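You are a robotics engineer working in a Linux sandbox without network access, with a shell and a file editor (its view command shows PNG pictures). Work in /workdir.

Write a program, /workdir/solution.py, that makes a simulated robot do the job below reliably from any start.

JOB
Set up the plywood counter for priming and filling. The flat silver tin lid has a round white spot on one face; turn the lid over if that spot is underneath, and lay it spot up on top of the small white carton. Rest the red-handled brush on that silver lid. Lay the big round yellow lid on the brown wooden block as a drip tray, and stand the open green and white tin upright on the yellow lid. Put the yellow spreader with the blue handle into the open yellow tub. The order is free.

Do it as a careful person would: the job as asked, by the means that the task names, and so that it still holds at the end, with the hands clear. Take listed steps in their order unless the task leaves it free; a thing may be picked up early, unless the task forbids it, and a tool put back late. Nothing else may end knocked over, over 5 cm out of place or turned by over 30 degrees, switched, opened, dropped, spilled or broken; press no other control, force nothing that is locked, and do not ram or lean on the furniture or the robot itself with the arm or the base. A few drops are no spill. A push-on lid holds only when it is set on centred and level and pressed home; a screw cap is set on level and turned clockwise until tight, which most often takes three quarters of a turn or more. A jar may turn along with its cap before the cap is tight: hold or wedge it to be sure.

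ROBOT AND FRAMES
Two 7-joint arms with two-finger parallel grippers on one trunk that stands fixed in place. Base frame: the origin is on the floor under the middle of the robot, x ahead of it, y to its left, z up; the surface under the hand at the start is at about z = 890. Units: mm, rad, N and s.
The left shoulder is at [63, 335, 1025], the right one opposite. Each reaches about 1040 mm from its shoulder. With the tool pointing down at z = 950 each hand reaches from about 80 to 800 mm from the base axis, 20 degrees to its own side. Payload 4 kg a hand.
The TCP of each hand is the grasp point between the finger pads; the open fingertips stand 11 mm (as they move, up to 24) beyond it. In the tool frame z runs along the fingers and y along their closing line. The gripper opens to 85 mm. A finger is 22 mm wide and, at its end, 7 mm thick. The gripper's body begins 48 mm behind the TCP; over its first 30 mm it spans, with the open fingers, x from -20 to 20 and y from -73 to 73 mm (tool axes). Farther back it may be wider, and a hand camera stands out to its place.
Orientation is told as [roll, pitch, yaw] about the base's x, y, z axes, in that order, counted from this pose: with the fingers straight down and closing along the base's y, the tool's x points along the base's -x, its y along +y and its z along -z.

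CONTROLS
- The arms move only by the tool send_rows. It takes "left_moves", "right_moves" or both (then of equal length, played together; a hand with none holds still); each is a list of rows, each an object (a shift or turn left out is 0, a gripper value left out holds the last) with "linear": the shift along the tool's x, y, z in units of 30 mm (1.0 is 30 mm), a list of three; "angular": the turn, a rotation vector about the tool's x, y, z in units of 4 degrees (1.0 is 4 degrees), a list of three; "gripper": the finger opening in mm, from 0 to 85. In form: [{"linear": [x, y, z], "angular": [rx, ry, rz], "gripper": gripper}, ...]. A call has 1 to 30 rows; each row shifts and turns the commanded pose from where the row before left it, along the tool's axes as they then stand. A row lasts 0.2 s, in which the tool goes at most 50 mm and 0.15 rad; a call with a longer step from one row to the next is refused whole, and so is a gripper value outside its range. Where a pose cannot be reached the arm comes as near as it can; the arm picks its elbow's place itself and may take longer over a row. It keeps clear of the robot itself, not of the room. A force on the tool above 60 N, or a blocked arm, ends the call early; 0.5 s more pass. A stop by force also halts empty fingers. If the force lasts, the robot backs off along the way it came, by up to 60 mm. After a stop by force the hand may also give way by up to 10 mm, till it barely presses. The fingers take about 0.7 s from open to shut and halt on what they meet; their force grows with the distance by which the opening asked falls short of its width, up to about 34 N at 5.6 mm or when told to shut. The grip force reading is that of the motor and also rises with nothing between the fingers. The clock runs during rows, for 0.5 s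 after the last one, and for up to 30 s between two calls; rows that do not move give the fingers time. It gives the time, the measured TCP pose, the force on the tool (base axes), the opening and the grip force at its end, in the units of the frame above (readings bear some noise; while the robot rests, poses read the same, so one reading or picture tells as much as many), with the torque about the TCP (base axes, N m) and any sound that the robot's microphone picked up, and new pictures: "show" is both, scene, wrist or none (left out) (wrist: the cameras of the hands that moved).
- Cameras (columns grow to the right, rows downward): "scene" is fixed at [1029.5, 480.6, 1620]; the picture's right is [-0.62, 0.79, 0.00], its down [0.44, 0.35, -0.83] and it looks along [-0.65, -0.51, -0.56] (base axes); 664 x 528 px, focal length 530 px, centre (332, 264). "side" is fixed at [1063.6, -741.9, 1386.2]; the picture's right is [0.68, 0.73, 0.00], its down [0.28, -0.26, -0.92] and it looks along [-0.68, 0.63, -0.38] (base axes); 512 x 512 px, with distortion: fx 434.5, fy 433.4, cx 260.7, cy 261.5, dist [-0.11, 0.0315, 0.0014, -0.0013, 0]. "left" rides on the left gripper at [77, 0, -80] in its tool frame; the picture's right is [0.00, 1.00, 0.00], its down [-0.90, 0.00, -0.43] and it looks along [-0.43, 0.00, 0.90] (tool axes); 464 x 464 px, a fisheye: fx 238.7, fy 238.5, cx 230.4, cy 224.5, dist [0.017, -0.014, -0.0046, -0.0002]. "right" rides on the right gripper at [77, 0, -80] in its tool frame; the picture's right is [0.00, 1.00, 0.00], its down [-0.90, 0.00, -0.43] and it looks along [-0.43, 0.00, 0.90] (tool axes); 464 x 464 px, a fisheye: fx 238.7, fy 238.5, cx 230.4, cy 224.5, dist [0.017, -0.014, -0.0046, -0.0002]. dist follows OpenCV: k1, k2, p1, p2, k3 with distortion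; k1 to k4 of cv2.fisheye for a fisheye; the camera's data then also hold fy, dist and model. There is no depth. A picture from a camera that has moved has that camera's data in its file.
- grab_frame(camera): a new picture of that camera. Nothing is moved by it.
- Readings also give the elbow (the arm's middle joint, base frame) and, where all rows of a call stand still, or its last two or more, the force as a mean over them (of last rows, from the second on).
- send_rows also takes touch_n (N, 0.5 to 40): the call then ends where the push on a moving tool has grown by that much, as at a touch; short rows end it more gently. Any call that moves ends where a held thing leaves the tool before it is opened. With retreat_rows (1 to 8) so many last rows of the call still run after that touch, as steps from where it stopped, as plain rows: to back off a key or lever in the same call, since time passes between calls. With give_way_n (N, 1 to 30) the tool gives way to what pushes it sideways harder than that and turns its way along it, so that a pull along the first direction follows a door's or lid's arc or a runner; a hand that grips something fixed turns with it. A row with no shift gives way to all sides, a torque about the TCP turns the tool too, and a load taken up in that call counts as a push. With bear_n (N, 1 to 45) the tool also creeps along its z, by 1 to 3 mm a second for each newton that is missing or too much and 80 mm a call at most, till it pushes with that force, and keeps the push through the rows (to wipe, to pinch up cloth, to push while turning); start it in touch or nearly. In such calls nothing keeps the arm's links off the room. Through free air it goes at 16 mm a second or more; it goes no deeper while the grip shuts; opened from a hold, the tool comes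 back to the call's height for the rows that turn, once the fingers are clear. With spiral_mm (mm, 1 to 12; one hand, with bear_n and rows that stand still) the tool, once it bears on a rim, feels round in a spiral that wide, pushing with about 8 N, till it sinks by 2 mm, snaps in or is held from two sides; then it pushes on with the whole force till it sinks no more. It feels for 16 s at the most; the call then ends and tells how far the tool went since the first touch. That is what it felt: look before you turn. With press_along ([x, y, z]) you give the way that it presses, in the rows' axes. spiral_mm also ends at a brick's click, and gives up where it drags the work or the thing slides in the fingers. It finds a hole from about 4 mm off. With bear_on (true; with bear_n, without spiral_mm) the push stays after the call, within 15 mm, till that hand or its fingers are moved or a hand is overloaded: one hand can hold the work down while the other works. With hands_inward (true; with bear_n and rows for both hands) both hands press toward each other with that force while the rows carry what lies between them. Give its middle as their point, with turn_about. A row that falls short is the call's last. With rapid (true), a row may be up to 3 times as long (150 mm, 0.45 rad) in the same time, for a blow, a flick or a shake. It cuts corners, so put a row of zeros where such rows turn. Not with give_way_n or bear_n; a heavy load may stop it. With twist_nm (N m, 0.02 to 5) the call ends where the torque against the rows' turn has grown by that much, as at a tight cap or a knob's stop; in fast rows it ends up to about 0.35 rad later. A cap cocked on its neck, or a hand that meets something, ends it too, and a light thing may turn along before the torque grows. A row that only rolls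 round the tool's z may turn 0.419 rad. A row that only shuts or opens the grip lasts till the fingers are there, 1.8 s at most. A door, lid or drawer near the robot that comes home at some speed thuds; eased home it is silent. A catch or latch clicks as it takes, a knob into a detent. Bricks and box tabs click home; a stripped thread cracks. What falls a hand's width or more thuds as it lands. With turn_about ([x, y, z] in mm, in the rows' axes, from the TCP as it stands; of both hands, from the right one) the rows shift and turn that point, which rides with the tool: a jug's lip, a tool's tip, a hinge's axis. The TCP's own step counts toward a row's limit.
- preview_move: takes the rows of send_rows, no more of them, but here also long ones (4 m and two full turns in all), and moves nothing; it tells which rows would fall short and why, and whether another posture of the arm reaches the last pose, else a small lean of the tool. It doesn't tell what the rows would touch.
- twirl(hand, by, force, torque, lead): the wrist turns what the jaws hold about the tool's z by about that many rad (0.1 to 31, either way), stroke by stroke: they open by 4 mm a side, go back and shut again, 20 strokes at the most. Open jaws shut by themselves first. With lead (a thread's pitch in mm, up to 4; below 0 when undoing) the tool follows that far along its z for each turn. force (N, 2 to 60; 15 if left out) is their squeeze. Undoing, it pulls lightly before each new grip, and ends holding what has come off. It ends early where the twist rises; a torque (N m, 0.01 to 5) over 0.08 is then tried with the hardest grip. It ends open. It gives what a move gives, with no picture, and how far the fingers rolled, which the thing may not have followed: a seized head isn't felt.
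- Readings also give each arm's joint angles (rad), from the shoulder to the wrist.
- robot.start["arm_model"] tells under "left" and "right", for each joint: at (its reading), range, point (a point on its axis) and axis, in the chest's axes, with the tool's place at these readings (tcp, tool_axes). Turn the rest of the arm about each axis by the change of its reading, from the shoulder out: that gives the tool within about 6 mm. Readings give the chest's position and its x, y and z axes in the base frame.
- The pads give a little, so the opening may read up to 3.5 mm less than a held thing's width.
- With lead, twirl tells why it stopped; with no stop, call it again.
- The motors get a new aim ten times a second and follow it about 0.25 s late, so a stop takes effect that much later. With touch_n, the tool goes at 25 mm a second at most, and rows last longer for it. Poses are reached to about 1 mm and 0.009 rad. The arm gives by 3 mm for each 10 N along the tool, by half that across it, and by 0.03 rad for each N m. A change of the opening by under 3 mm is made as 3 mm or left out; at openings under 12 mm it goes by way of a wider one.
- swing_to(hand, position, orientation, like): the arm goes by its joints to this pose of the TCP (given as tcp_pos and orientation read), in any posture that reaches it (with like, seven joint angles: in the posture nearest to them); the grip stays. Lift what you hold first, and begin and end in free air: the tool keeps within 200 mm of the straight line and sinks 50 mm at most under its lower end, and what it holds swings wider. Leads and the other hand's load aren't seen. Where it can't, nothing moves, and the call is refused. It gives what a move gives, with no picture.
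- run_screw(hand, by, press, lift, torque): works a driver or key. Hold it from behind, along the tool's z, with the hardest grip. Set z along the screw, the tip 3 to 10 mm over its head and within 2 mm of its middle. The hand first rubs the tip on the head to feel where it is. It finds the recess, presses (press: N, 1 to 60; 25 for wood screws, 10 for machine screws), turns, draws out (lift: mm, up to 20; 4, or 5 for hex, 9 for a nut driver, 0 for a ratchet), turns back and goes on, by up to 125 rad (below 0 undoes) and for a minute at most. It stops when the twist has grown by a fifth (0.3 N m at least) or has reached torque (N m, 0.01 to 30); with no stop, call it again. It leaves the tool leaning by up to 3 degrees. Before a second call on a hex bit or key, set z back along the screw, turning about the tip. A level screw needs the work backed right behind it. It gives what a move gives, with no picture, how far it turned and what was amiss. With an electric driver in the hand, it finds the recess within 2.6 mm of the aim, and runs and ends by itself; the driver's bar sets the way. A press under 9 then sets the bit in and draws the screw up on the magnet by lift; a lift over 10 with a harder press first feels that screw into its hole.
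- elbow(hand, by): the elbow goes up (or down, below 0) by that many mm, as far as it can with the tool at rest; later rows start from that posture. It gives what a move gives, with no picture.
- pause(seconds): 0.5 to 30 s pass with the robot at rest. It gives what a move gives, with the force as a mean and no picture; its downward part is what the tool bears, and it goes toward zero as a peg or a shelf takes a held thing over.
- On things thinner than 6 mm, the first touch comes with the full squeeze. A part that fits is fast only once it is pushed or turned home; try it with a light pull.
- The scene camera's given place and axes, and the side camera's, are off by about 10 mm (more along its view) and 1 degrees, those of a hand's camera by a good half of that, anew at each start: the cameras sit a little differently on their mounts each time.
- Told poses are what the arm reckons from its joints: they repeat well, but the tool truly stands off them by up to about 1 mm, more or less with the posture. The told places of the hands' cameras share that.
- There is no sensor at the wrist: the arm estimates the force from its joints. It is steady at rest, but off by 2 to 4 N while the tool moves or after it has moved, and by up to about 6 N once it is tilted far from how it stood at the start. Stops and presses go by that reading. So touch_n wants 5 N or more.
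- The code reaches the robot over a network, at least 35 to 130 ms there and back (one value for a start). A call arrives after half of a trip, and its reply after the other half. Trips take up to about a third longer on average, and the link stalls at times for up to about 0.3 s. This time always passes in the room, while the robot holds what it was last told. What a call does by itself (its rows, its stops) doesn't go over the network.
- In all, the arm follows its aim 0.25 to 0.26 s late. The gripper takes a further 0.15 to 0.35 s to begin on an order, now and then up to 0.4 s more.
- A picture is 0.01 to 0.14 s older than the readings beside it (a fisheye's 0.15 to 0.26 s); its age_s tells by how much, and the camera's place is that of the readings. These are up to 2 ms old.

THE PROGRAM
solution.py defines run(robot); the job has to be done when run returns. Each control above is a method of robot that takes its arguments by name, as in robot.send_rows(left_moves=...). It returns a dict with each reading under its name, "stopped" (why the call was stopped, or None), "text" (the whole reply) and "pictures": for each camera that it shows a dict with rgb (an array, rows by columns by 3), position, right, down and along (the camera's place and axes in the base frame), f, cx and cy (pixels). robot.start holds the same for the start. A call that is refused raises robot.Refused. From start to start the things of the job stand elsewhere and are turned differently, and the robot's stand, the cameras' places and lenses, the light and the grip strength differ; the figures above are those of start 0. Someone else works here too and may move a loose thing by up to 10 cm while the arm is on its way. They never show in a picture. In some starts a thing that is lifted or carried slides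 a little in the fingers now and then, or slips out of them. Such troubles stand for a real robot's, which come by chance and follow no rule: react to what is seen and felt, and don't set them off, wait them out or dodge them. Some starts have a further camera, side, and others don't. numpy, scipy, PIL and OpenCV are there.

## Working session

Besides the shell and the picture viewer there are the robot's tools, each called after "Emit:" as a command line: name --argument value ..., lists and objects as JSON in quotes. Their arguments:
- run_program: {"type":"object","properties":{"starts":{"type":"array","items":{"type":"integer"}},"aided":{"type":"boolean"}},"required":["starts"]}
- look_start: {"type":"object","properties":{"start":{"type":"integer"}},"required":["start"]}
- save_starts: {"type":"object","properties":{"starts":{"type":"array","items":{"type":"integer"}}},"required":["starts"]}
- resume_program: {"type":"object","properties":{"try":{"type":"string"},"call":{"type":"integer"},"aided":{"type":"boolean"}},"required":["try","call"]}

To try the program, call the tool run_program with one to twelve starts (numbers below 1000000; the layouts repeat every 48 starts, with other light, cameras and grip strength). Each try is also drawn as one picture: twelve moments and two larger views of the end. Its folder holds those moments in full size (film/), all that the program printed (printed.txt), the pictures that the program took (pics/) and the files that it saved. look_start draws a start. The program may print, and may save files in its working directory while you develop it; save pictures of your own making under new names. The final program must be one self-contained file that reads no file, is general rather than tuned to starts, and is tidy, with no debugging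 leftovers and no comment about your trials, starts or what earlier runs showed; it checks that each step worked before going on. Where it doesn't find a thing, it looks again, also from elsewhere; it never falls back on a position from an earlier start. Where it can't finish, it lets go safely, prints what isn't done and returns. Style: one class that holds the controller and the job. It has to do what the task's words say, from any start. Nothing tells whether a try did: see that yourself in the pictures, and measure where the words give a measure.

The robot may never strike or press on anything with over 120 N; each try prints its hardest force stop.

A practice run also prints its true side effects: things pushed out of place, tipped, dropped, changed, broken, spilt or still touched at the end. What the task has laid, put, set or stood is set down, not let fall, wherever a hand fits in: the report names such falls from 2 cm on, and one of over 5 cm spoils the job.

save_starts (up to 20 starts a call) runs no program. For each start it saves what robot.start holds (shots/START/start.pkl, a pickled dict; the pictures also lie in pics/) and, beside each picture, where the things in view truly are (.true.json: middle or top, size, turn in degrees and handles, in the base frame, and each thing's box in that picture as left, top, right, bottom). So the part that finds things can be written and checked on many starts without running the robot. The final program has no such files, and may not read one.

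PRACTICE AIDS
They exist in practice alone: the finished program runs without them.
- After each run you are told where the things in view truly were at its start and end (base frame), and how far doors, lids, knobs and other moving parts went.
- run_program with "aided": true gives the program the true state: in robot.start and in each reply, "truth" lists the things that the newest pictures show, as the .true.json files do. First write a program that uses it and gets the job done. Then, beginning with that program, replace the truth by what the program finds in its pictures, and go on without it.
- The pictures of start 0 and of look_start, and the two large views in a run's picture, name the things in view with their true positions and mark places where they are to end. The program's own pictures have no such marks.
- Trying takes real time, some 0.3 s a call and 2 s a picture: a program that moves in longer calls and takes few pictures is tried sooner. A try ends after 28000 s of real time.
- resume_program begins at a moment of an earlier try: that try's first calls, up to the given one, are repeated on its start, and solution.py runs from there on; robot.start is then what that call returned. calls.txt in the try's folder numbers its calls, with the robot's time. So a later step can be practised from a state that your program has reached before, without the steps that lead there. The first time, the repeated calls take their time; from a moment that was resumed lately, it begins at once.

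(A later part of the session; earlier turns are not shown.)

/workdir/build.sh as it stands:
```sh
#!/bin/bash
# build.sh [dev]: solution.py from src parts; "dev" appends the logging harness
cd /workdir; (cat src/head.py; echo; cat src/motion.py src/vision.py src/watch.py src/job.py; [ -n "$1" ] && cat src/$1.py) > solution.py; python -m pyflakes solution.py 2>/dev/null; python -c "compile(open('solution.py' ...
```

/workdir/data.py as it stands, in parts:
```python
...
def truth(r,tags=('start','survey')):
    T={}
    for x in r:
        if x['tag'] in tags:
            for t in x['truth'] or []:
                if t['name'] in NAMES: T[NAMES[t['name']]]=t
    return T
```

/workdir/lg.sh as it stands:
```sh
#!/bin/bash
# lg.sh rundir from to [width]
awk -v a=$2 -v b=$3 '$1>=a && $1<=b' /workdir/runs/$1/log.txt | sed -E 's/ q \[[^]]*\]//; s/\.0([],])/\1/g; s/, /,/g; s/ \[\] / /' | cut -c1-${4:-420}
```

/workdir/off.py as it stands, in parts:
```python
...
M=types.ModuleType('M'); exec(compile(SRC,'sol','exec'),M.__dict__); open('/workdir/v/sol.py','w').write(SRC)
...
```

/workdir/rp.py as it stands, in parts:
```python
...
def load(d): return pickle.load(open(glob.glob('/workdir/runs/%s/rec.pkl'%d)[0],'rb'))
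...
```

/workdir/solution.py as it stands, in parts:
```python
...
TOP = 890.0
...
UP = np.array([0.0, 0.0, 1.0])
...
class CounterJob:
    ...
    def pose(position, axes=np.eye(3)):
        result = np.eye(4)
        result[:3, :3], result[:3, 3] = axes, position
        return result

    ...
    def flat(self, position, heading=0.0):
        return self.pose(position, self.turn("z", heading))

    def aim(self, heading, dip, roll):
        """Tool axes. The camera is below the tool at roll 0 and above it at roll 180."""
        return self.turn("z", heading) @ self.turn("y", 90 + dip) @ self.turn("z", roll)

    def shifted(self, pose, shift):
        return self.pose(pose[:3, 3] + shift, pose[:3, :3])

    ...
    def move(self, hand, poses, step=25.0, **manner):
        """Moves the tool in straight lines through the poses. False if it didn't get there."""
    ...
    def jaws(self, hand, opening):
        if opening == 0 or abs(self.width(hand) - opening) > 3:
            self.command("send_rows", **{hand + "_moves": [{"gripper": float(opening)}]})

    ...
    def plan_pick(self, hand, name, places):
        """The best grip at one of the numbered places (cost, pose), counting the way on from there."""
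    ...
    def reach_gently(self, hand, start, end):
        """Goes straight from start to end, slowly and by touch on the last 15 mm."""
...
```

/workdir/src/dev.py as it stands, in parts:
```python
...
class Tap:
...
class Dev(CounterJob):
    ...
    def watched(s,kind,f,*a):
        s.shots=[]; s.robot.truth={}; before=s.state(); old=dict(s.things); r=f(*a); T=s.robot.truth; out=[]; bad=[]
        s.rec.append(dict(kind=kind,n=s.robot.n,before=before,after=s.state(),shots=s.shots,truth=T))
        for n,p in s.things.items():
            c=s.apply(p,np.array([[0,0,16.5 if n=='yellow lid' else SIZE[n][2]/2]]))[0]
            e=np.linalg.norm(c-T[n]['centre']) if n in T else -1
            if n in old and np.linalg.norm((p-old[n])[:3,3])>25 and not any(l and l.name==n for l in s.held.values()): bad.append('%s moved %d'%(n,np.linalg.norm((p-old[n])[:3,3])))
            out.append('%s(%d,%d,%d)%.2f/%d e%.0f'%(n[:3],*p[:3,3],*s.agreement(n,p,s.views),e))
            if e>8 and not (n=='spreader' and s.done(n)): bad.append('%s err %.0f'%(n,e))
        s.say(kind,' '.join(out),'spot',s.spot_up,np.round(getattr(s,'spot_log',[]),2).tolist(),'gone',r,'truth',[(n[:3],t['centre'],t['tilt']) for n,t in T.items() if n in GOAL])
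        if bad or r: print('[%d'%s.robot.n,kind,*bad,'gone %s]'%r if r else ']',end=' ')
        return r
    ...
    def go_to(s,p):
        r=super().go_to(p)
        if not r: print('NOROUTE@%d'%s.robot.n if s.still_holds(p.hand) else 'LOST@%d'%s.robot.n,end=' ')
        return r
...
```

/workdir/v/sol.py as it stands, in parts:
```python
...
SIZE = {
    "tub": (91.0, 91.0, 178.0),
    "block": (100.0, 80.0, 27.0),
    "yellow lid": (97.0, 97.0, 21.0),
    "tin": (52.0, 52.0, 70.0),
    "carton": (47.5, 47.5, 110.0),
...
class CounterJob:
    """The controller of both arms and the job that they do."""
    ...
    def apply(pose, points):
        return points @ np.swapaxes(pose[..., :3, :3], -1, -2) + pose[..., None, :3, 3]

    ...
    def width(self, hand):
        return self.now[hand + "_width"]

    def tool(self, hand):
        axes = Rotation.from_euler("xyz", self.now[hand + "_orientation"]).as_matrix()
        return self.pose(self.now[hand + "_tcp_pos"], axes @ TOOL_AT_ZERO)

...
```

```bash
cd /workdir; ./lg.sh 014_start1 90 104 330; ./lg.sh 014_start1 250 264 330;  ./lg.sh 014_start1 300 306 200; ./lg.sh 014_start1 377 384 200;./lg.sh 014_start1 421 445 200; ./lg.sh 014_start2 260 267 330
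```

```text
90 164 l send_ [330.2,400.2,1240] F [-0.4,0.4,-0.5] w 42.4   
91 167 l swing [605.4,237.5,1208.2] F [-1,-0.1,-0.7] w 42.4 dq 0.02  
92 169 l swing [792.4,205.1,999.5] F [-0.5,1.2,-0.6] w 42.4 dq 0.05  
97 look tub(750,-436,890)0.63/119 e4 blo(790,-8,889)0.64/84 e2 yel(792,-8,916)0.61/117 e7 tin(808,248,890)0.53/131 e1 car(474,217,890)0.59/48 e1 sil(530,97,890)0.48/37 e2 spr(717,-211,889)0.41/68 e2 bru(488,-403,890)0.61/74 e2 spot False [-0,-0.009999999776482582,-0,-0.009999999776482582,-0.009999999776482582,-0,-0,-0,-0.0099999
97 ACT G tin left 2.1254099122699 58.00044730576977
98 175 l send_ [788.6,203.6,969.3] F [-0.4,0.1,1] w 42.4   
99 177 l send_ ['touch_n'] [790,203.4,954.3] F [0.1,0.4,-0.3] w 42.4   
100 178 l send_ [789.8,204.1,954.1] F [-0.8,1.8,-0.2] w 7.2   
101 180 l send_ [788.9,201.5,999.9] F [-1.3,0.8,0] w 0.0  stopped in row 5 (left hand): the held thing left the tool; the commanded pose is now the measured one 
102 181 l send_ [789,202,999.7] F [-1.5,0.8,0] w 22.0   
103 183 l send_ [764.2,210.4,1042.3] F [-0.4,1.3,0.3] w 22.0   
104 185 l send_ [764.4,210.4,1042.1] F [-0.4,1.2,0.2] w 85.2   
250 418 r swing [481.8,-404.2,962.5] F [2.3,-1,1.6] w 57.2 dq 0.02  
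255 look tub(750,-436,890)0.66/79 e4 blo(791,-8,890)0.64/64 e2 yel(792,-6,916)0.60/83 e5 car(473,218,890)0.48/48 e1 sil(474,211,1000)0.52/54 e4 spr(775,-443,959)0.00/0 e-1 bru(489,-403,889)0.56/131 e2 tin(813,247,890)0.54/112 e2 spot True [0.18000000715255737,0.23999999463558197,0.07000000029802322] gone truth [('sil',[471,214,1
255 ACT G brush right 0.607867983579282 70.00108783665848
256 422 r send_ [481.7,-404,931.8] F [1.3,0.2,1.3] w 57.2   
257 424 r send_ ['touch_n'] [482.2,-404.5,917.4] F [2.5,0.9,2.1] w 57.2   
258 425 r send_ [482.2,-404.2,917.8] F [1.7,0.8,2.1] w 22.0   
259 427 r send_ [481.8,-404.3,962.6] F [1.8,0.3,-0.5] w 22.0   
260 428 r swing [496.2,-385,963.1] F [2.4,1,-0.8] w 22.0 dq 0.00  
261 430 r swing [542.1,-304.4,968.8] F [1.9,0.7,-0.9] w 22.0 dq 0.01  
262 433 r swing [586,-76.4,1002.8] F [-1.4,2.7,-0.4] w 0.0 dq 0.60 stopped (right hand): the held thing left the tool; the commanded pose is now the measured one 
263 434 r send_ [587.2,-81.1,1003.4] F [0.3,0.1,0.1] w 36.8   
264 436 r send_ [580.8,-68.9,1051.8] F [1.6,1,-0.1] w 36.8   
300 look tub(750,-436,890)0.63/119 e4 blo(791,-8,890)0.64/81 e2 yel(792,-6,916)0.66/100 e5 car(473,218,890)0.52/37 e1 sil(470,213,1000)0.37/35 e1 spr(775,-443,959)0.00/0 e-1 tin(811,244,890)0.54/136 e
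300 ACT G tin left 2.147692901287278 58.00063008307416
301 503 l send_ [810.5,293.3,969] F [0.1,-0.1,0.7] w 42.0   
302 504 l send_ ['touch_n'] [810.8,292.5,953.7] F [-0.3,0.5,0.4] w 42.0   
303 506 l send_ [810.7,293.6,954.7] F [0.8,1.4,0.5] w 6.4   
304 507 l send_ [810.4,293,999.9] F [0,-0.9,-0.9] w 0.0  stopped in row 5 (left hand): the held thing left the tool; the commanded pose is now the measured one 
305 508 l send_ [810.4,293.5,999.8] F [0.3,-1.1,-1.4] w 22.0   
306 510 l send_ [783.5,293.8,1041.8] F [-1.2,-0.9,0.3] w 22.0   
377 look tub(751,-436,890)0.63/119 e4 blo(790,-8,890)0.65/84 e2 yel(792,-6,916)0.61/119 e5 car(473,220,890)0.54/34 e2 sil(471,210,1000)0.27/20 e4 spr(775,-443,959)0.00/0 e-1 bru(475,206,1009)0.57/38 e
377 ACT G tin left 1.9115759373238626 58.00014971236565
378 618 l send_ [790,201.1,969] F [0.4,-0.9,0.2] w 42.0   
379 620 l send_ ['touch_n'] [790.6,200.7,954.2] F [-1,-0.3,0.5] w 42.0   
380 622 l send_ [790.3,201.4,954.7] F [0,2.4,0.5] w 6.4   
381 623 l send_ [789.8,200.5,999.1] F [-1.6,-0.2,-1.8] w 3.2   
382 625 l swing [794.5,147,1025.9] F [-0.6,1.2,0] w 0.0 dq 0.02 stopped (left hand): the held thing left the tool; the commanded pose is now the measured one 
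383 627 l send_ [794.6,146.8,1025.8] F [-0.5,0.9,0.2] w 22.0   
384 628 l send_ [771.8,161.1,1067.6] F [-0.3,-0.2,-0.6] w 22.0   
421 look tub(750,-436,890)0.63/119 e4 blo(790,-8,890)0.64/78 e2 yel(792,-6,916)0.63/112 e5 car(472,219,890)0.54/30 e1 sil(470,209,1000)0.27/20 e4 spr(775,-443,959)0.00/0 e-1 bru(476,206,1009)0.57/38 e
421 ACT G tin left 2.1584546226425574 57.99989018245074
422 701 l send_ [824.2,216.6,968.6] F [-0.2,-0.5,0.6] w 42.4   
423 703 l send_ ['touch_n'] [823.8,216.8,954.5] F [0.3,0.7,0.6] w 42.4   
424 704 l send_ [824,217.2,955.2] F [-1,1.5,0.1] w 6.8   
425 706 l send_ [823.9,216.9,999.6] F [-0.6,-1.1,-4.1] w 6.8   
426 708 l swing [827.8,218,1029.9] F [-1,-0.5,-3.6] w 6.8 dq 0.01  
427 709 l swing [826.1,179.3,1035.4] F [-1.5,-0.1,-4.4] w 6.8 dq 0.03  
428 711 l swing [803.5,41.5,1057.2] F [0,0.5,-5] w 6.8 dq 0.01  
433 look tub(750,-436,890)0.64/123 e4 blo(791,-7,890)0.66/70 e1 yel(792,-6,916)0.66/85 e5 car(472,219,890)0.47/46 e2 sil(470,209,1000)0.27/30 e4 spr(775,-443,959)0.00/0 e-1 bru(476,206,1009)0.58/58 e2
433 ACT P tin left 0.49163875669554913 58.86010077286559
434 715 l send_ [801.1,41,1016.8] F [-1.2,0.5,-4.7] w 6.8   
435 717 l send_ ['touch_n'] [801.4,42.9,1001.3] F [-1,2,-2] w 6.8   
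436 718 l send_ [800.6,41.9,1001.6] F [-0.5,0.6,1.4] w 22.4   
437 720 l send_ [802.3,41.7,1055.7] F [-0.7,1.3,-2] w 22.4   
442 look tub(751,-436,890)0.63/119 e4 blo(791,-7,890)0.65/75 e1 yel(790,-6,916)0.64/94 e5 car(472,220,890)0.48/46 e2 sil(470,209,1000)0.29/31 e4 spr(775,-443,959)0.00/0 e-1 bru(476,206,1009)0.58/58 e2
443 725 l send_ [802.3,41.8,1056.1] F [-0.6,1.2,-1.6] w 85.2   
260 look tub(723,-343,890)0.67/91 e2 blo(730,54,890)0.65/66 e1 yel(732,54,916)0.70/77 e1 tin(731,52,937)0.59/116 e2 car(422,295,890)0.48/55 e2 sil(422,293,1000)0.61/66 e3 spr(729,-344,937)0.00/0 e-1 bru(455,-379,889)0.64/105 e2 spot True [0.10999999940395355,0.25999999046325684,0.1899999976158142] gone truth [('sil',[425,295,100
260 ACT G brush right 0.6122931275361403 69.99927629678291
261 350 r send_ [456.1,-381,931.6] F [-1.8,-1.1,-0.3] w 57.1   
262 352 r send_ ['touch_n'] [455.2,-382.3,917.4] F [-1.8,0.8,1.9] w 57.1   
263 353 r send_ [455.3,-382.3,917.5] F [-1.6,1.2,2.1] w 22.0   
264 355 r send_ [456.1,-381.6,962.6] F [-1.4,-0.6,0.1] w 22.0   
265 357 r swing [449,-429.5,1098.8] F [-2.1,1.6,1.5] w 0.0 dq 0.02 stopped (right hand): the held thing left the tool; the commanded pose is now the measured one 
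266 359 r send_ [449,-429.5,1098.7] F [-2.2,1.6,1.5] w 36.8   
267 360 r send_ [441.3,-442.8,1146] F [0.4,-0.2,1.1] w 36.8   
```

View /workdir/runs/014_start1/film.png

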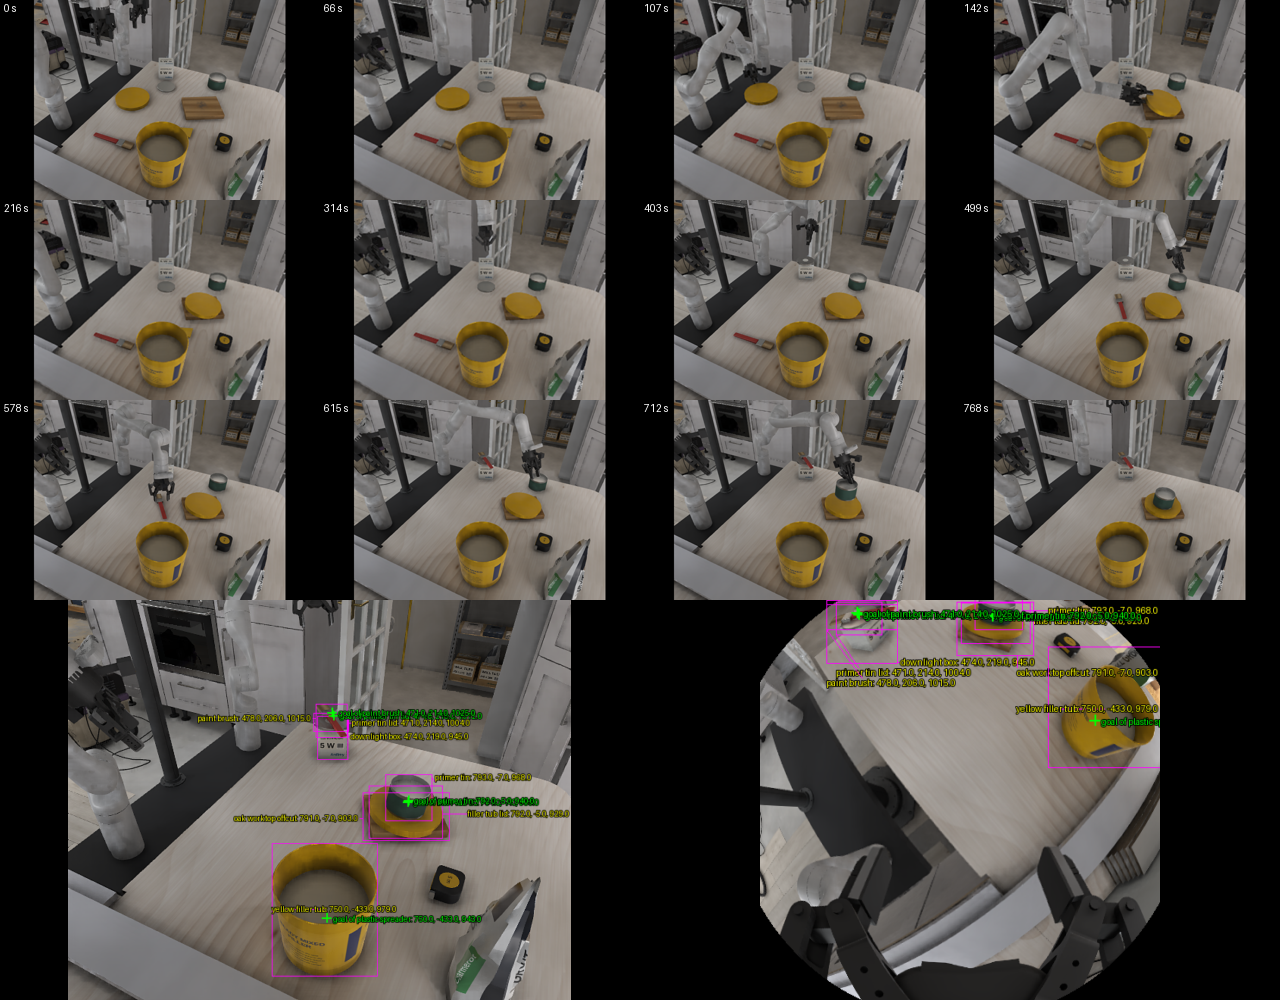

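```bash
cd /workdir && cat > inh.py <<'E'
from rp import *
for d in sys.argv[1:]:
  for dd in sorted(glob.glob('/workdir/runs/'+d)):
    dd=dd.split('/')[-1]; model,R=load(dd)
    for r in R:
        b,a=pickle.loads(r['before']),pickle.loads(r['after'])
        for h,l in b['held'].items():
            if not l or l.name not in r['truth']: continue
            j=M.CounterJob(SimpleNamespace(start={**r['shots'][0][2],'arm_model':model,'pictures':{}},Refused=ValueError))
            T=j.tool(h); t=r['truth'][l.name]; c=np.array([[0,0,16.5 if l.name=='yellow lid' else M.SIZE[l.name][2]/2]])
            loc=lambda hold: j.apply(hold,c)[0]
            tr=j.apply(np.linalg.inv(T),np.array([t['centre']],float))[0]
            P=T@l.hold; Q=T@a['held'][h].hold
            print(dd,r['n'],l.name[:3],'dip %2.0f'%np.degrees(np.arcsin(-T[2,2])),'w %.1f'%j.width(h),'f %.0f'%j.now[h+'_finger_force'],'truth-nominal (tool)',(tr-loc(l.hold)).round(),'(world)',(T[:3,:3]@(tr-loc(l.hold))).round(),'truth-seen',(tr-loc(a['held'][h].hold)).round(),'tilt nom %.0f seen %.0f true %s'%(np.degrees(np.arccos(P[2,2])),np.degrees(np.arccos(Q[2,2])),t['tilt']))
E
python inh.py '013_*' '014_*' | sort -k3,3 -s
```

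```text
013_start0 290 bru dip 58 w 22.0 f 34 truth-nominal (tool) [658. 246. 265.] (world) [104. 733. 125.] truth-seen [657. 246. 264.] tilt nom 0 seen 1 true 4
013_start0 303 bru dip 57 w 22.0 f 34 truth-nominal (tool) [-35.   4.  46.] (world) [  5.  -2. -58.] truth-seen [-34.   4.  42.] tilt nom 0 seen 6 true 1
013_start3 2269 bru dip 70 w 22.0 f 37 truth-nominal (tool) [513. -54.  52.] (world) [-29. 502. 127.] truth-seen [510. -54.  55.] tilt nom 0 seen 4 true 5
013_start3 2284 bru dip 66 w 22.0 f 36 truth-nominal (tool) [-25.  -1.  52.] (world) [ -2.  -1. -57.] truth-seen [-23.  -1.  48.] tilt nom 0 seen 3 true 1
014_start1 359 bru dip 80 w 22.0 f 24 truth-nominal (tool) [-8. -0. 55.] (world) [  1.  -1. -56.] truth-seen [-9. -0. 58.] tilt nom 0 seen 2 true 1
014_start2 317 bru dip 70 w 22.0 f 25 truth-nominal (tool) [-19.   1.  52.] (world) [  1.  -0. -56.] truth-seen [-20.   1.  52.] tilt nom 0 seen 1 true 1
014_start3 240 bru dip 70 w 22.0 f 37 truth-nominal (tool) [-20.  -0.  53.] (world) [ -0.  -0. -56.] truth-seen [-22.  -0.  49.] tilt nom 0 seen 3 true 1
014_start7 301 bru dip 58 w 22.0 f 28 truth-nominal (tool) [-29.   0.  48.] (world) [  1.  -1. -56.] truth-seen [-29.   0.  48.] tilt nom 0 seen 0 true 1
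013_start0 245 sil dip -0 w 9.2 f 34 truth-nominal (tool) [138. 139.  50.] (world) [145. -25. 139.] truth-seen [139. 139.  49.] tilt nom 180 seen 180 true 14
013_start0 259 sil dip 14 w 9.2 f 35 truth-nominal (tool) [ 1. 60. 18.] (world) [ -1.  -3. -62.] truth-seen [ 1. 60. 23.] tilt nom 14 seen 14 true 0
013_start3 2182 sil dip 32 w 9.1 f 37 truth-nominal (tool) [-164.  160.   50.] (world) [-140. -154.  108.] truth-seen [-162.  160.   44.] tilt nom 148 seen 148 true 13
013_start3 2196 sil dip 13 w 8.7 f 37 truth-nominal (tool) [ 3. 58. 23.] (world) [ -1.  -9. -62.] truth-seen [-1. 58. 17.] tilt nom 13 seen 13 true 0
014_start1 236 sil dip 14 w 9.2 f 24 truth-nominal (tool) [ 0. 58. 14.] (world) [ -0.  -1. -60.] truth-seen [ 4. 58. 19.] tilt nom 14 seen 14 true 0
014_start2 241 sil dip 14 w 8.7 f 24 truth-nominal (tool) [-3. 59. 12.] (world) [  3.   2. -60.] truth-seen [-6. 59. 15.] tilt nom 14 seen 14 true 0
014_start3 204 sil dip 14 w 8.7 f 37 truth-nominal (tool) [ 1. 58. 17.] (world) [ -1.  -3. -60.] truth-seen [ 5. 58. 14.] tilt nom 14 seen 14 true 0
014_start7 255 sil dip 13 w 8.7 f 27 truth-nominal (tool) [  2. -58.  20.] (world) [ -2.   6. -61.] truth-seen [  1. -58.  17.] tilt nom 13 seen 13 true 0
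013_start0 162 spr dip 90 w 24.1 f 34 truth-nominal (tool) [-207.   37. -199.] (world) [-210.  -26.  198.] truth-seen [-208.   37. -198.] tilt nom 0 seen 3 true 36
013_start0 174 spr dip 57 w 24.1 f 34 truth-nominal (tool) [-113.   -2.  179.] (world) [  -1.    2. -212.] truth-seen [-111.   -2.  173.] tilt nom 35 seen 38 true 27
013_start3 181 spr dip 90 w 23.9 f 37 truth-nominal (tool) [ 220.  117. -204.] (world) [  39. -246.  204.] truth-seen [ 220.  117. -204.] tilt nom 0 seen 0 true 35
013_start3 187 spr dip 55 w 23.9 f 37 truth-nominal (tool) [39. 25. 19.] (world) [ 13. -48.   7.] truth-seen [43. 25. 17.] tilt nom 35 seen 35 true 35
013_start3 195 spr dip 55 w 23.9 f 37 truth-nominal (tool) [-119.   -0.  175.] (world) [   2.   -1. -211.] truth-seen [-121.   -0.  174.] tilt nom 35 seen 38 true 26
014_start1 160 spr dip 55 w 24.0 f 24 truth-nominal (tool) [-147.   -7.  180.] (world) [ -16.   10. -232.] truth-seen [-147.   -7.  180.] tilt nom 55 seen 55 true 26
014_start2 147 spr dip 58 w 24.1 f 24 truth-nominal (tool) [-27.   1.  48.] (world) [  2.   2. -55.] truth-seen [-26.   1.  46.] tilt nom 0 seen 3 true 0
014_start2 181 spr dip 55 w 24.1 f 25 truth-nominal (tool) [-119.   -5.  175.] (world) [   1.    5. -211.] truth-seen [-119.   -5.  175.] tilt nom 35 seen 35 true 26
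014_start3 147 spr dip 55 w 23.9 f 37 truth-nominal (tool) [-123.    2.  171.] (world) [  -3.    0. -211.] truth-seen [-121.    2.  169.] tilt nom 35 seen 35 true 26
014_start7 189 spr dip 55 w 23.9 f 28 truth-nominal (tool) [-142.    0.  182.] (world) [ -12.   -4. -231.] truth-seen [-142.    0.  182.] tilt nom 55 seen 55 true 27
013_start0 119 tin dip 90 w 4.4 f 31 truth-nominal (tool) [159. 254. -51.] (world) [ -42. -297.   48.] truth-seen [160. 254. -49.] tilt nom 0 seen 1 true 1
013_start0 132 tin dip 89 w 2.9 f 30 truth-nominal (tool) [ 1.  0. 53.] (world) [  1.   1. -53.] truth-seen [ 2.  0. 45.] tilt nom 1 seen 0 true 0
013_start3 2139 tin dip 58 w 6.8 f 37 truth-nominal (tool) [ 68. 270. -17.] (world) [  14. -275.   48.] truth-seen [ 67. 270. -16.] tilt nom 1 seen 3 true 4
013_start3 2148 tin dip 58 w 6.1 f 36 truth-nominal (tool) [-25.  -2.  48.] (world) [  5.  -0. -54.] truth-seen [-25.  -2.  39.] tilt nom 3 seen 3 true 0
014_start1 433 tin dip 57 w 6.8 f 24 truth-nominal (tool) [-32.  -0.  51.] (world) [ -0.  -0. -60.] truth-seen [-34.  -0.  51.] tilt nom 1 seen 2 true 4
014_start2 110 tin dip 70 w 6.1 f 24 truth-nominal (tool) [-19.  -1.  52.] (world) [  1.   2. -55.] truth-seen [-20.  -1.  54.] tilt nom 1 seen 1 true 0
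014_start3 111 tin dip 70 w 4.8 f 35 truth-nominal (tool) [-16.  -0.  52.] (world) [  2.  -2. -55.] truth-seen [-16.  -0.  53.] tilt nom 0 seen 1 true 0
014_start7 106 tin dip 58 w 6.5 f 28 truth-nominal (tool) [4. 2. 6.] (world) [ 3. -6. -3.] truth-seen [2. 2. 1.] tilt nom 0 seen 6 true 13
014_start7 113 tin dip 58 w 6.5 f 27 truth-nominal (tool) [-195.  239.  -68.] (world) [-312.  -27.  -47.] truth-seen [-197.  239.  -73.] tilt nom 6 seen 13 true 13
014_start7 120 tin dip 58 w 6.5 f 28 truth-nominal (tool) [-36.   2.  45.] (world) [ -1.   7. -57.] truth-seen [-36.   2.  44.] tilt nom 12 seen 13 true 0
014_start7 147 tin dip 58 w 6.8 f 28 truth-nominal (tool) [-30.  -1.  47.] (world) [  0.   1. -55.] truth-seen [-31.  -1.  47.] tilt nom 0 seen 1 true 0
013_start0 75 yel dip  0 w 20.0 f 34 truth-nominal (tool) [-83. -64. 355.] (world) [356.  82.  63.] truth-seen [-77. -64. 355.] tilt nom 0 seen 0 true 19
013_start0 89 yel dip 14 w 20.0 f 34 truth-nominal (tool) [-5. 70. 13.] (world) [ -3.   6. -71.] truth-seen [-6. 70. 13.] tilt nom 14 seen 14 true 0
013_start3 69 yel dip 45 w 19.9 f 37 truth-nominal (tool) [-120.  -70.  200.] (world) [225.   8. -92.] truth-seen [-122.  -70.  179.] tilt nom 45 seen 45 true 0
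013_start3 2084 yel dip 45 w 19.9 f 37 truth-nominal (tool) [ -94. -316.  305.] (world) [449.  16.   8.] truth-seen [ -93. -316.  285.] tilt nom 45 seen 45 true 14
013_start3 2096 yel dip 14 w 19.9 f 37 truth-nominal (tool) [-7. -3. -2.] (world) [-3.  7.  3.] truth-seen [-13.  -3.   0.] tilt nom 14 seen 14 true 14
013_start3 2102 yel dip 14 w 19.9 f 37 truth-nominal (tool) [-4. -2.  1.] (world) [-0.  4.  2.] truth-seen [-4. -2.  1.] tilt nom 14 seen 14 true 14
013_start3 2108 yel dip 14 w 19.9 f 37 truth-nominal (tool) [-2. 65. 27.] (world) [  9.   5. -70.] truth-seen [-2. 65. 27.] tilt nom 14 seen 14 true 0
014_start1 77 yel dip 14 w 19.6 f 24 truth-nominal (tool) [  2. -73.  15.] (world) [ -4.   1. -75.] truth-seen [  2. -73.  21.] tilt nom 14 seen 14 true 4
014_start2 75 yel dip 14 w 20.3 f 25 truth-nominal (tool) [-0. 70. 10.] (world) [ -6.  -1. -70.] truth-seen [-1. 70. 10.] tilt nom 14 seen 14 true 0
014_start3 77 yel dip 14 w 19.9 f 37 truth-nominal (tool) [-6. 70.  7.] (world) [-11.   3. -69.] truth-seen [-10.  70.   9.] tilt nom 14 seen 14 true 0
014_start7 72 yel dip 14 w 20.1 f 28 truth-nominal (tool) [-2. 71.  5.] (world) [-12.   1. -70.] truth-seen [ 2. 71.  8.] tilt nom 14 seen 14 true 0
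```

```bash
cd /workdir && sed -i 's/T=s.robot.truth; out/T=dict(s.robot.truth); out/' src/dev.py && cat > src/exp_base.py <<'E'

def resumed(robot,d,n,cls=Dev):
    model,R=pickle.load(open('/workdir/runs/%s/rec.pkl'%d,'rb')); r=max((r for r in R if r['n']<=n),key=lambda r:r['n'])
    t=Tap(robot); t.n=n; t.start={**r['shots'][0][2],**robot.start,'arm_model':model,'pictures':{}}
    j=cls(t); j.__dict__.update(pickle.loads(r['after'])); return j
def tr(j,name,cam='scene'):
    j.robot.grab_frame(camera=cam); t=j.robot.truth.get(name); return t and (t['centre'],t['tilt'],t['yaw'])
E
cat > mkexp.sh <<'E'
#!/bin/bash
# mkexp.sh file.py : solution.py = dev build + exp_base + file
cd /workdir; ./build.sh dev >/dev/null; cat src/exp_base.py $1 >> solution.py; python -c "compile(open('solution.py').read(),'s','exec')"
E
chmod +x mkexp.sh; cat > e1.py <<'E'
def run(robot):
    class X(Dev):
        def grips(s,name):
            out=[]
            for roll in (0,180):
              for dip in (s.dip,180-s.dip):
                axes=s.aim(0,dip,roll); lean=abs(axes[0,2])
                out.append((0,s.pose(np.array([0,49.5-2*lean,70-s.deep])-4*axes[:,2],axes)))
            return out
        def plan_place(s,*a,**k): return SimpleNamespace(cost=0)
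    j=resumed(robot,'014_start1',97,X); h='left'
    for j.dip,j.deep in [(58,9)]*4+[(58,19)]*4:
        p=j.plan_pick(h,'tin',{0:(0,j.things['tin'])}); j.go_to(p)
        a,g,_=p.poses; j.reach_gently(h,a,g); j.jaws(h,0); print(j.dip,j.deep,'w',j.width(h),'f',j.now['left_finger_force'],end=' ')
        for z in (12,25,45,45):
            ok=j.move(h,[j.shifted(g,z*UP)],step=10); print('|',z,j.width(h),tr(j,'tin')[:2],'' if ok else 'STOP',end=' ')
            if not ok: break
        if ok: j.reach_gently(h,a,g)
        j.jaws(h,42); j.move(h,[a]); t=tr(j,'tin'); print('end',t); j.things['tin']=j.flat((*t[0][:2],TOP),j.random.random()*20)
E
./mkexp.sh e1.py
```

```text
(no output)
```

Emit:
resume_program --try "014_start1" --call 97 --aided true

```text
start 1: the program ran to its end; ended at 324 s after 144 calls; force stops 0; side effects: none; picture: runs/015_start1/film.png
truly, at the start (base frame, mm): primer tin lid middle [532.0, 98.0, 894.0], turned 25.0 degrees; downlight box middle [474.0, 219.0, 945.0], turned 25.0 degrees; filler tub lid middle [410.0, -100.0, 906.0], turned -90.0 degrees; oak worktop offcut middle [791.0, -7.0, 903.0], turned -151.0 degrees; primer tin middle [808.0, 249.0, 925.0], turned 179.0 degrees; plastic spreader middle [717.0, -209.0, 898.0], turned 5.0 degrees; yellow filler tub middle [750.0, -433.0, 979.0], turned -26.0 degrees; paint brush middle [488.0, -402.0, 896.0], turned 3.0 degrees
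truly, at the end (base frame, mm): primer tin lid middle [532.0, 98.0, 894.0], turned 25.0 degrees; downlight box middle [474.0, 219.0, 945.0], turned 25.0 degrees; filler tub lid middle [794.0, -4.0, 929.0], turned -23.0 degrees; oak worktop offcut middle [791.0, -7.0, 903.0], turned -151.0 degrees; primer tin middle [823.0, 241.0, 925.0], turned 169.0 degrees; plastic spreader middle [717.0, -209.0, 898.0], turned 5.0 degrees; yellow filler tub middle [750.0, -433.0, 979.0], turned -26.0 degrees; paint brush middle [488.0, -402.0, 896.0], turned 3.0 degrees; tape measure middle [950.0, -203.0, 907.0], turned -90.0 degrees; peninsula top drawer middle [516.0, -75.0, 788.0], slid to 0.0 (shut 0.0, open 410.0)
truly, parts that move: peninsula top drawer slides from 0 (shut) to 410 (open) mm: 0 at the start, 0 to 0 on the way, 0 at the end; peninsula middle drawer slides from 0 (shut) to 410 (open) mm: 0 at the start, 0 to 0 on the way, 0 at the end
58 9 w 7.2 f 23.3 | 12 7.2 ([811.0, 248.0, 938.0], 1)  | 25 3.2 ([808.0, 247.0, 925.0], 0)  | 45 3.6 ([808.0, 253.0, 934.0], 10)  | 45 3.6 ([809.0, 254.0, 935.0], 12)  end ([807.0, 247.0, 925.0], 0, 175.0)
58 9 w 6.8 f 23.4 | 12 6.8 ([808.0, 246.0, 937.0], 1)  | 25 6.8 ([808.0, 247.0, 950.0], 1)  | 45 6.8 ([809.0, 246.0, 968.0], 0)  | 45 6.8 ([809.0, 246.0, 969.0], 1)  end ([808.0, 247.0, 925.0], 0, 173.0)
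58 9 w 7.2 f 23.3 | 12 7.2 ([810.0, 247.0, 937.0], 0)  | 25 7.2 ([810.0, 246.0, 951.0], 1)  | 45 7.2 ([810.0, 246.0, 971.0], 1)  | 45 7.2 ([809.0, 247.0, 970.0], 0)  end ([811.0, 247.0, 925.0], 0, 176.0)
58 9 w 6.8 f 23.2 | 12 6.8 ([813.0, 245.0, 937.0], 1)  | 25 6.8 ([814.0, 246.0, 950.0], 1)  | 45 6.8 ([814.0, 246.0, 969.0], 1)  | 45 6.8 ([814.0, 245.0, 969.0], 1)  end ([814.0, 245.0, 925.0], 0, 179.0)
58 19 w 8.4 f 23.4 | 12 9.6 ([814.0, 243.0, 925.0], 0)  | 25 6.4 ([816.0, 243.0, 935.0], 1)  | 45 6.4 ([818.0, 244.0, 957.0], 1)  | 45 6.4 ([818.0, 243.0, 956.0], 1)  end ([818.0, 244.0, 925.0], 0, 176.0)
58 19 w 8.0 f 23.6 | 12 6.8 ([819.0, 243.0, 926.0], 1)  | 25 6.8 ([819.0, 244.0, 934.0], 1)  | 45 6.8 ([819.0, 243.0, 962.0], 1)  | 45 6.8 ([820.0, 243.0, 959.0], 1)  end ([819.0, 243.0, 925.0], 0, 172.0)
58 19 w 8.0 f 23.8 | 12 8.0 ([817.0, 242.0, 934.0], 1)  | 25 6.4 ([826.0, 242.0, 925.0], 0)  | 45 5.6 ([822.0, 238.0, 931.0], 7)  | 45 6.0 ([824.0, 237.0, 932.0], 8)  end ([825.0, 242.0, 925.0], 0, 167.0)
58 19 w 8.4 f 24.1 | 12 8.4 ([822.0, 241.0, 934.0], 1)  | 25 8.4 ([822.0, 243.0, 952.0], 1)  | 45 8.4 ([822.0, 241.0, 970.0], 1)  | 45 8.4 ([823.0, 242.0, 970.0], 1)  end ([823.0, 241.0, 925.0], 0, 169.0)
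```

```bash
cd /workdir && grep -o "^[0-9]* look\|('yellow lid[^)]*)\|('yel', [^)]*)" runs/014_start1/log.txt | paste - - | head -8; ./lg.sh 014_start1 77 86 150; python rp.py 4 150 014_start1:77:yel 014_start1:86:yel 014_start1:442:yel
```

```text
('yel', [410.0, -100.0, 906.0], 0)	35 look
('yel', [410.0, -100.0, 906.0], 0)	44 look
('yel', [326.0, -90.0, 907.0], 0)	58 look
('yel', [326.0, -90.0, 907.0], 0)	77 look
('yel', [791.0, -6.0, 991.0], 23)	86 look
('yel', [794.0, -4.0, 929.0], 4)	97 look
('yel', [794.0, -4.0, 929.0], 4)	('yel', [794.0, -4.0, 929.0], 4)
141 look	('yel', [794.0, -4.0, 929.0], 4)
77 look tub(750,-437,890)0.65/79 e4 blo(790,-8,889)0.70/109 e1 yel(789,-9,989)0.44/94 e14 tin(810,249,890)0.58/147 e3 car(474,217,890)0.56/67 e2 sil(5
77 ACT P yellow lid right 2.1656809345339028 13.9958845475815
78 139 r send_ [715.3,-47.1,990.6] F [-2.1,-1.4,-1.4] w 19.6   
79 141 r send_ ['touch_n'] [715.6,-45.7,977.2] F [-1.2,-0.9,1.4] w 20.0   
80 142 r send_ [715.9,-45.5,976.1] F [-1,-1.2,-1.4] w 47.6   
81 147 r send_ [684,-66.1,1024.2] F [-1.9,-0.9,-0.4] w 47.6   
86 look tub(750,-436,890)0.66/79 e4 blo(791,-7,889)0.65/77 e1 yel(792,-8,916)0.51/124 e7 tin(810,249,890)0.56/148 e3 car(474,217,890)0.58/63 e1 sil(53
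```

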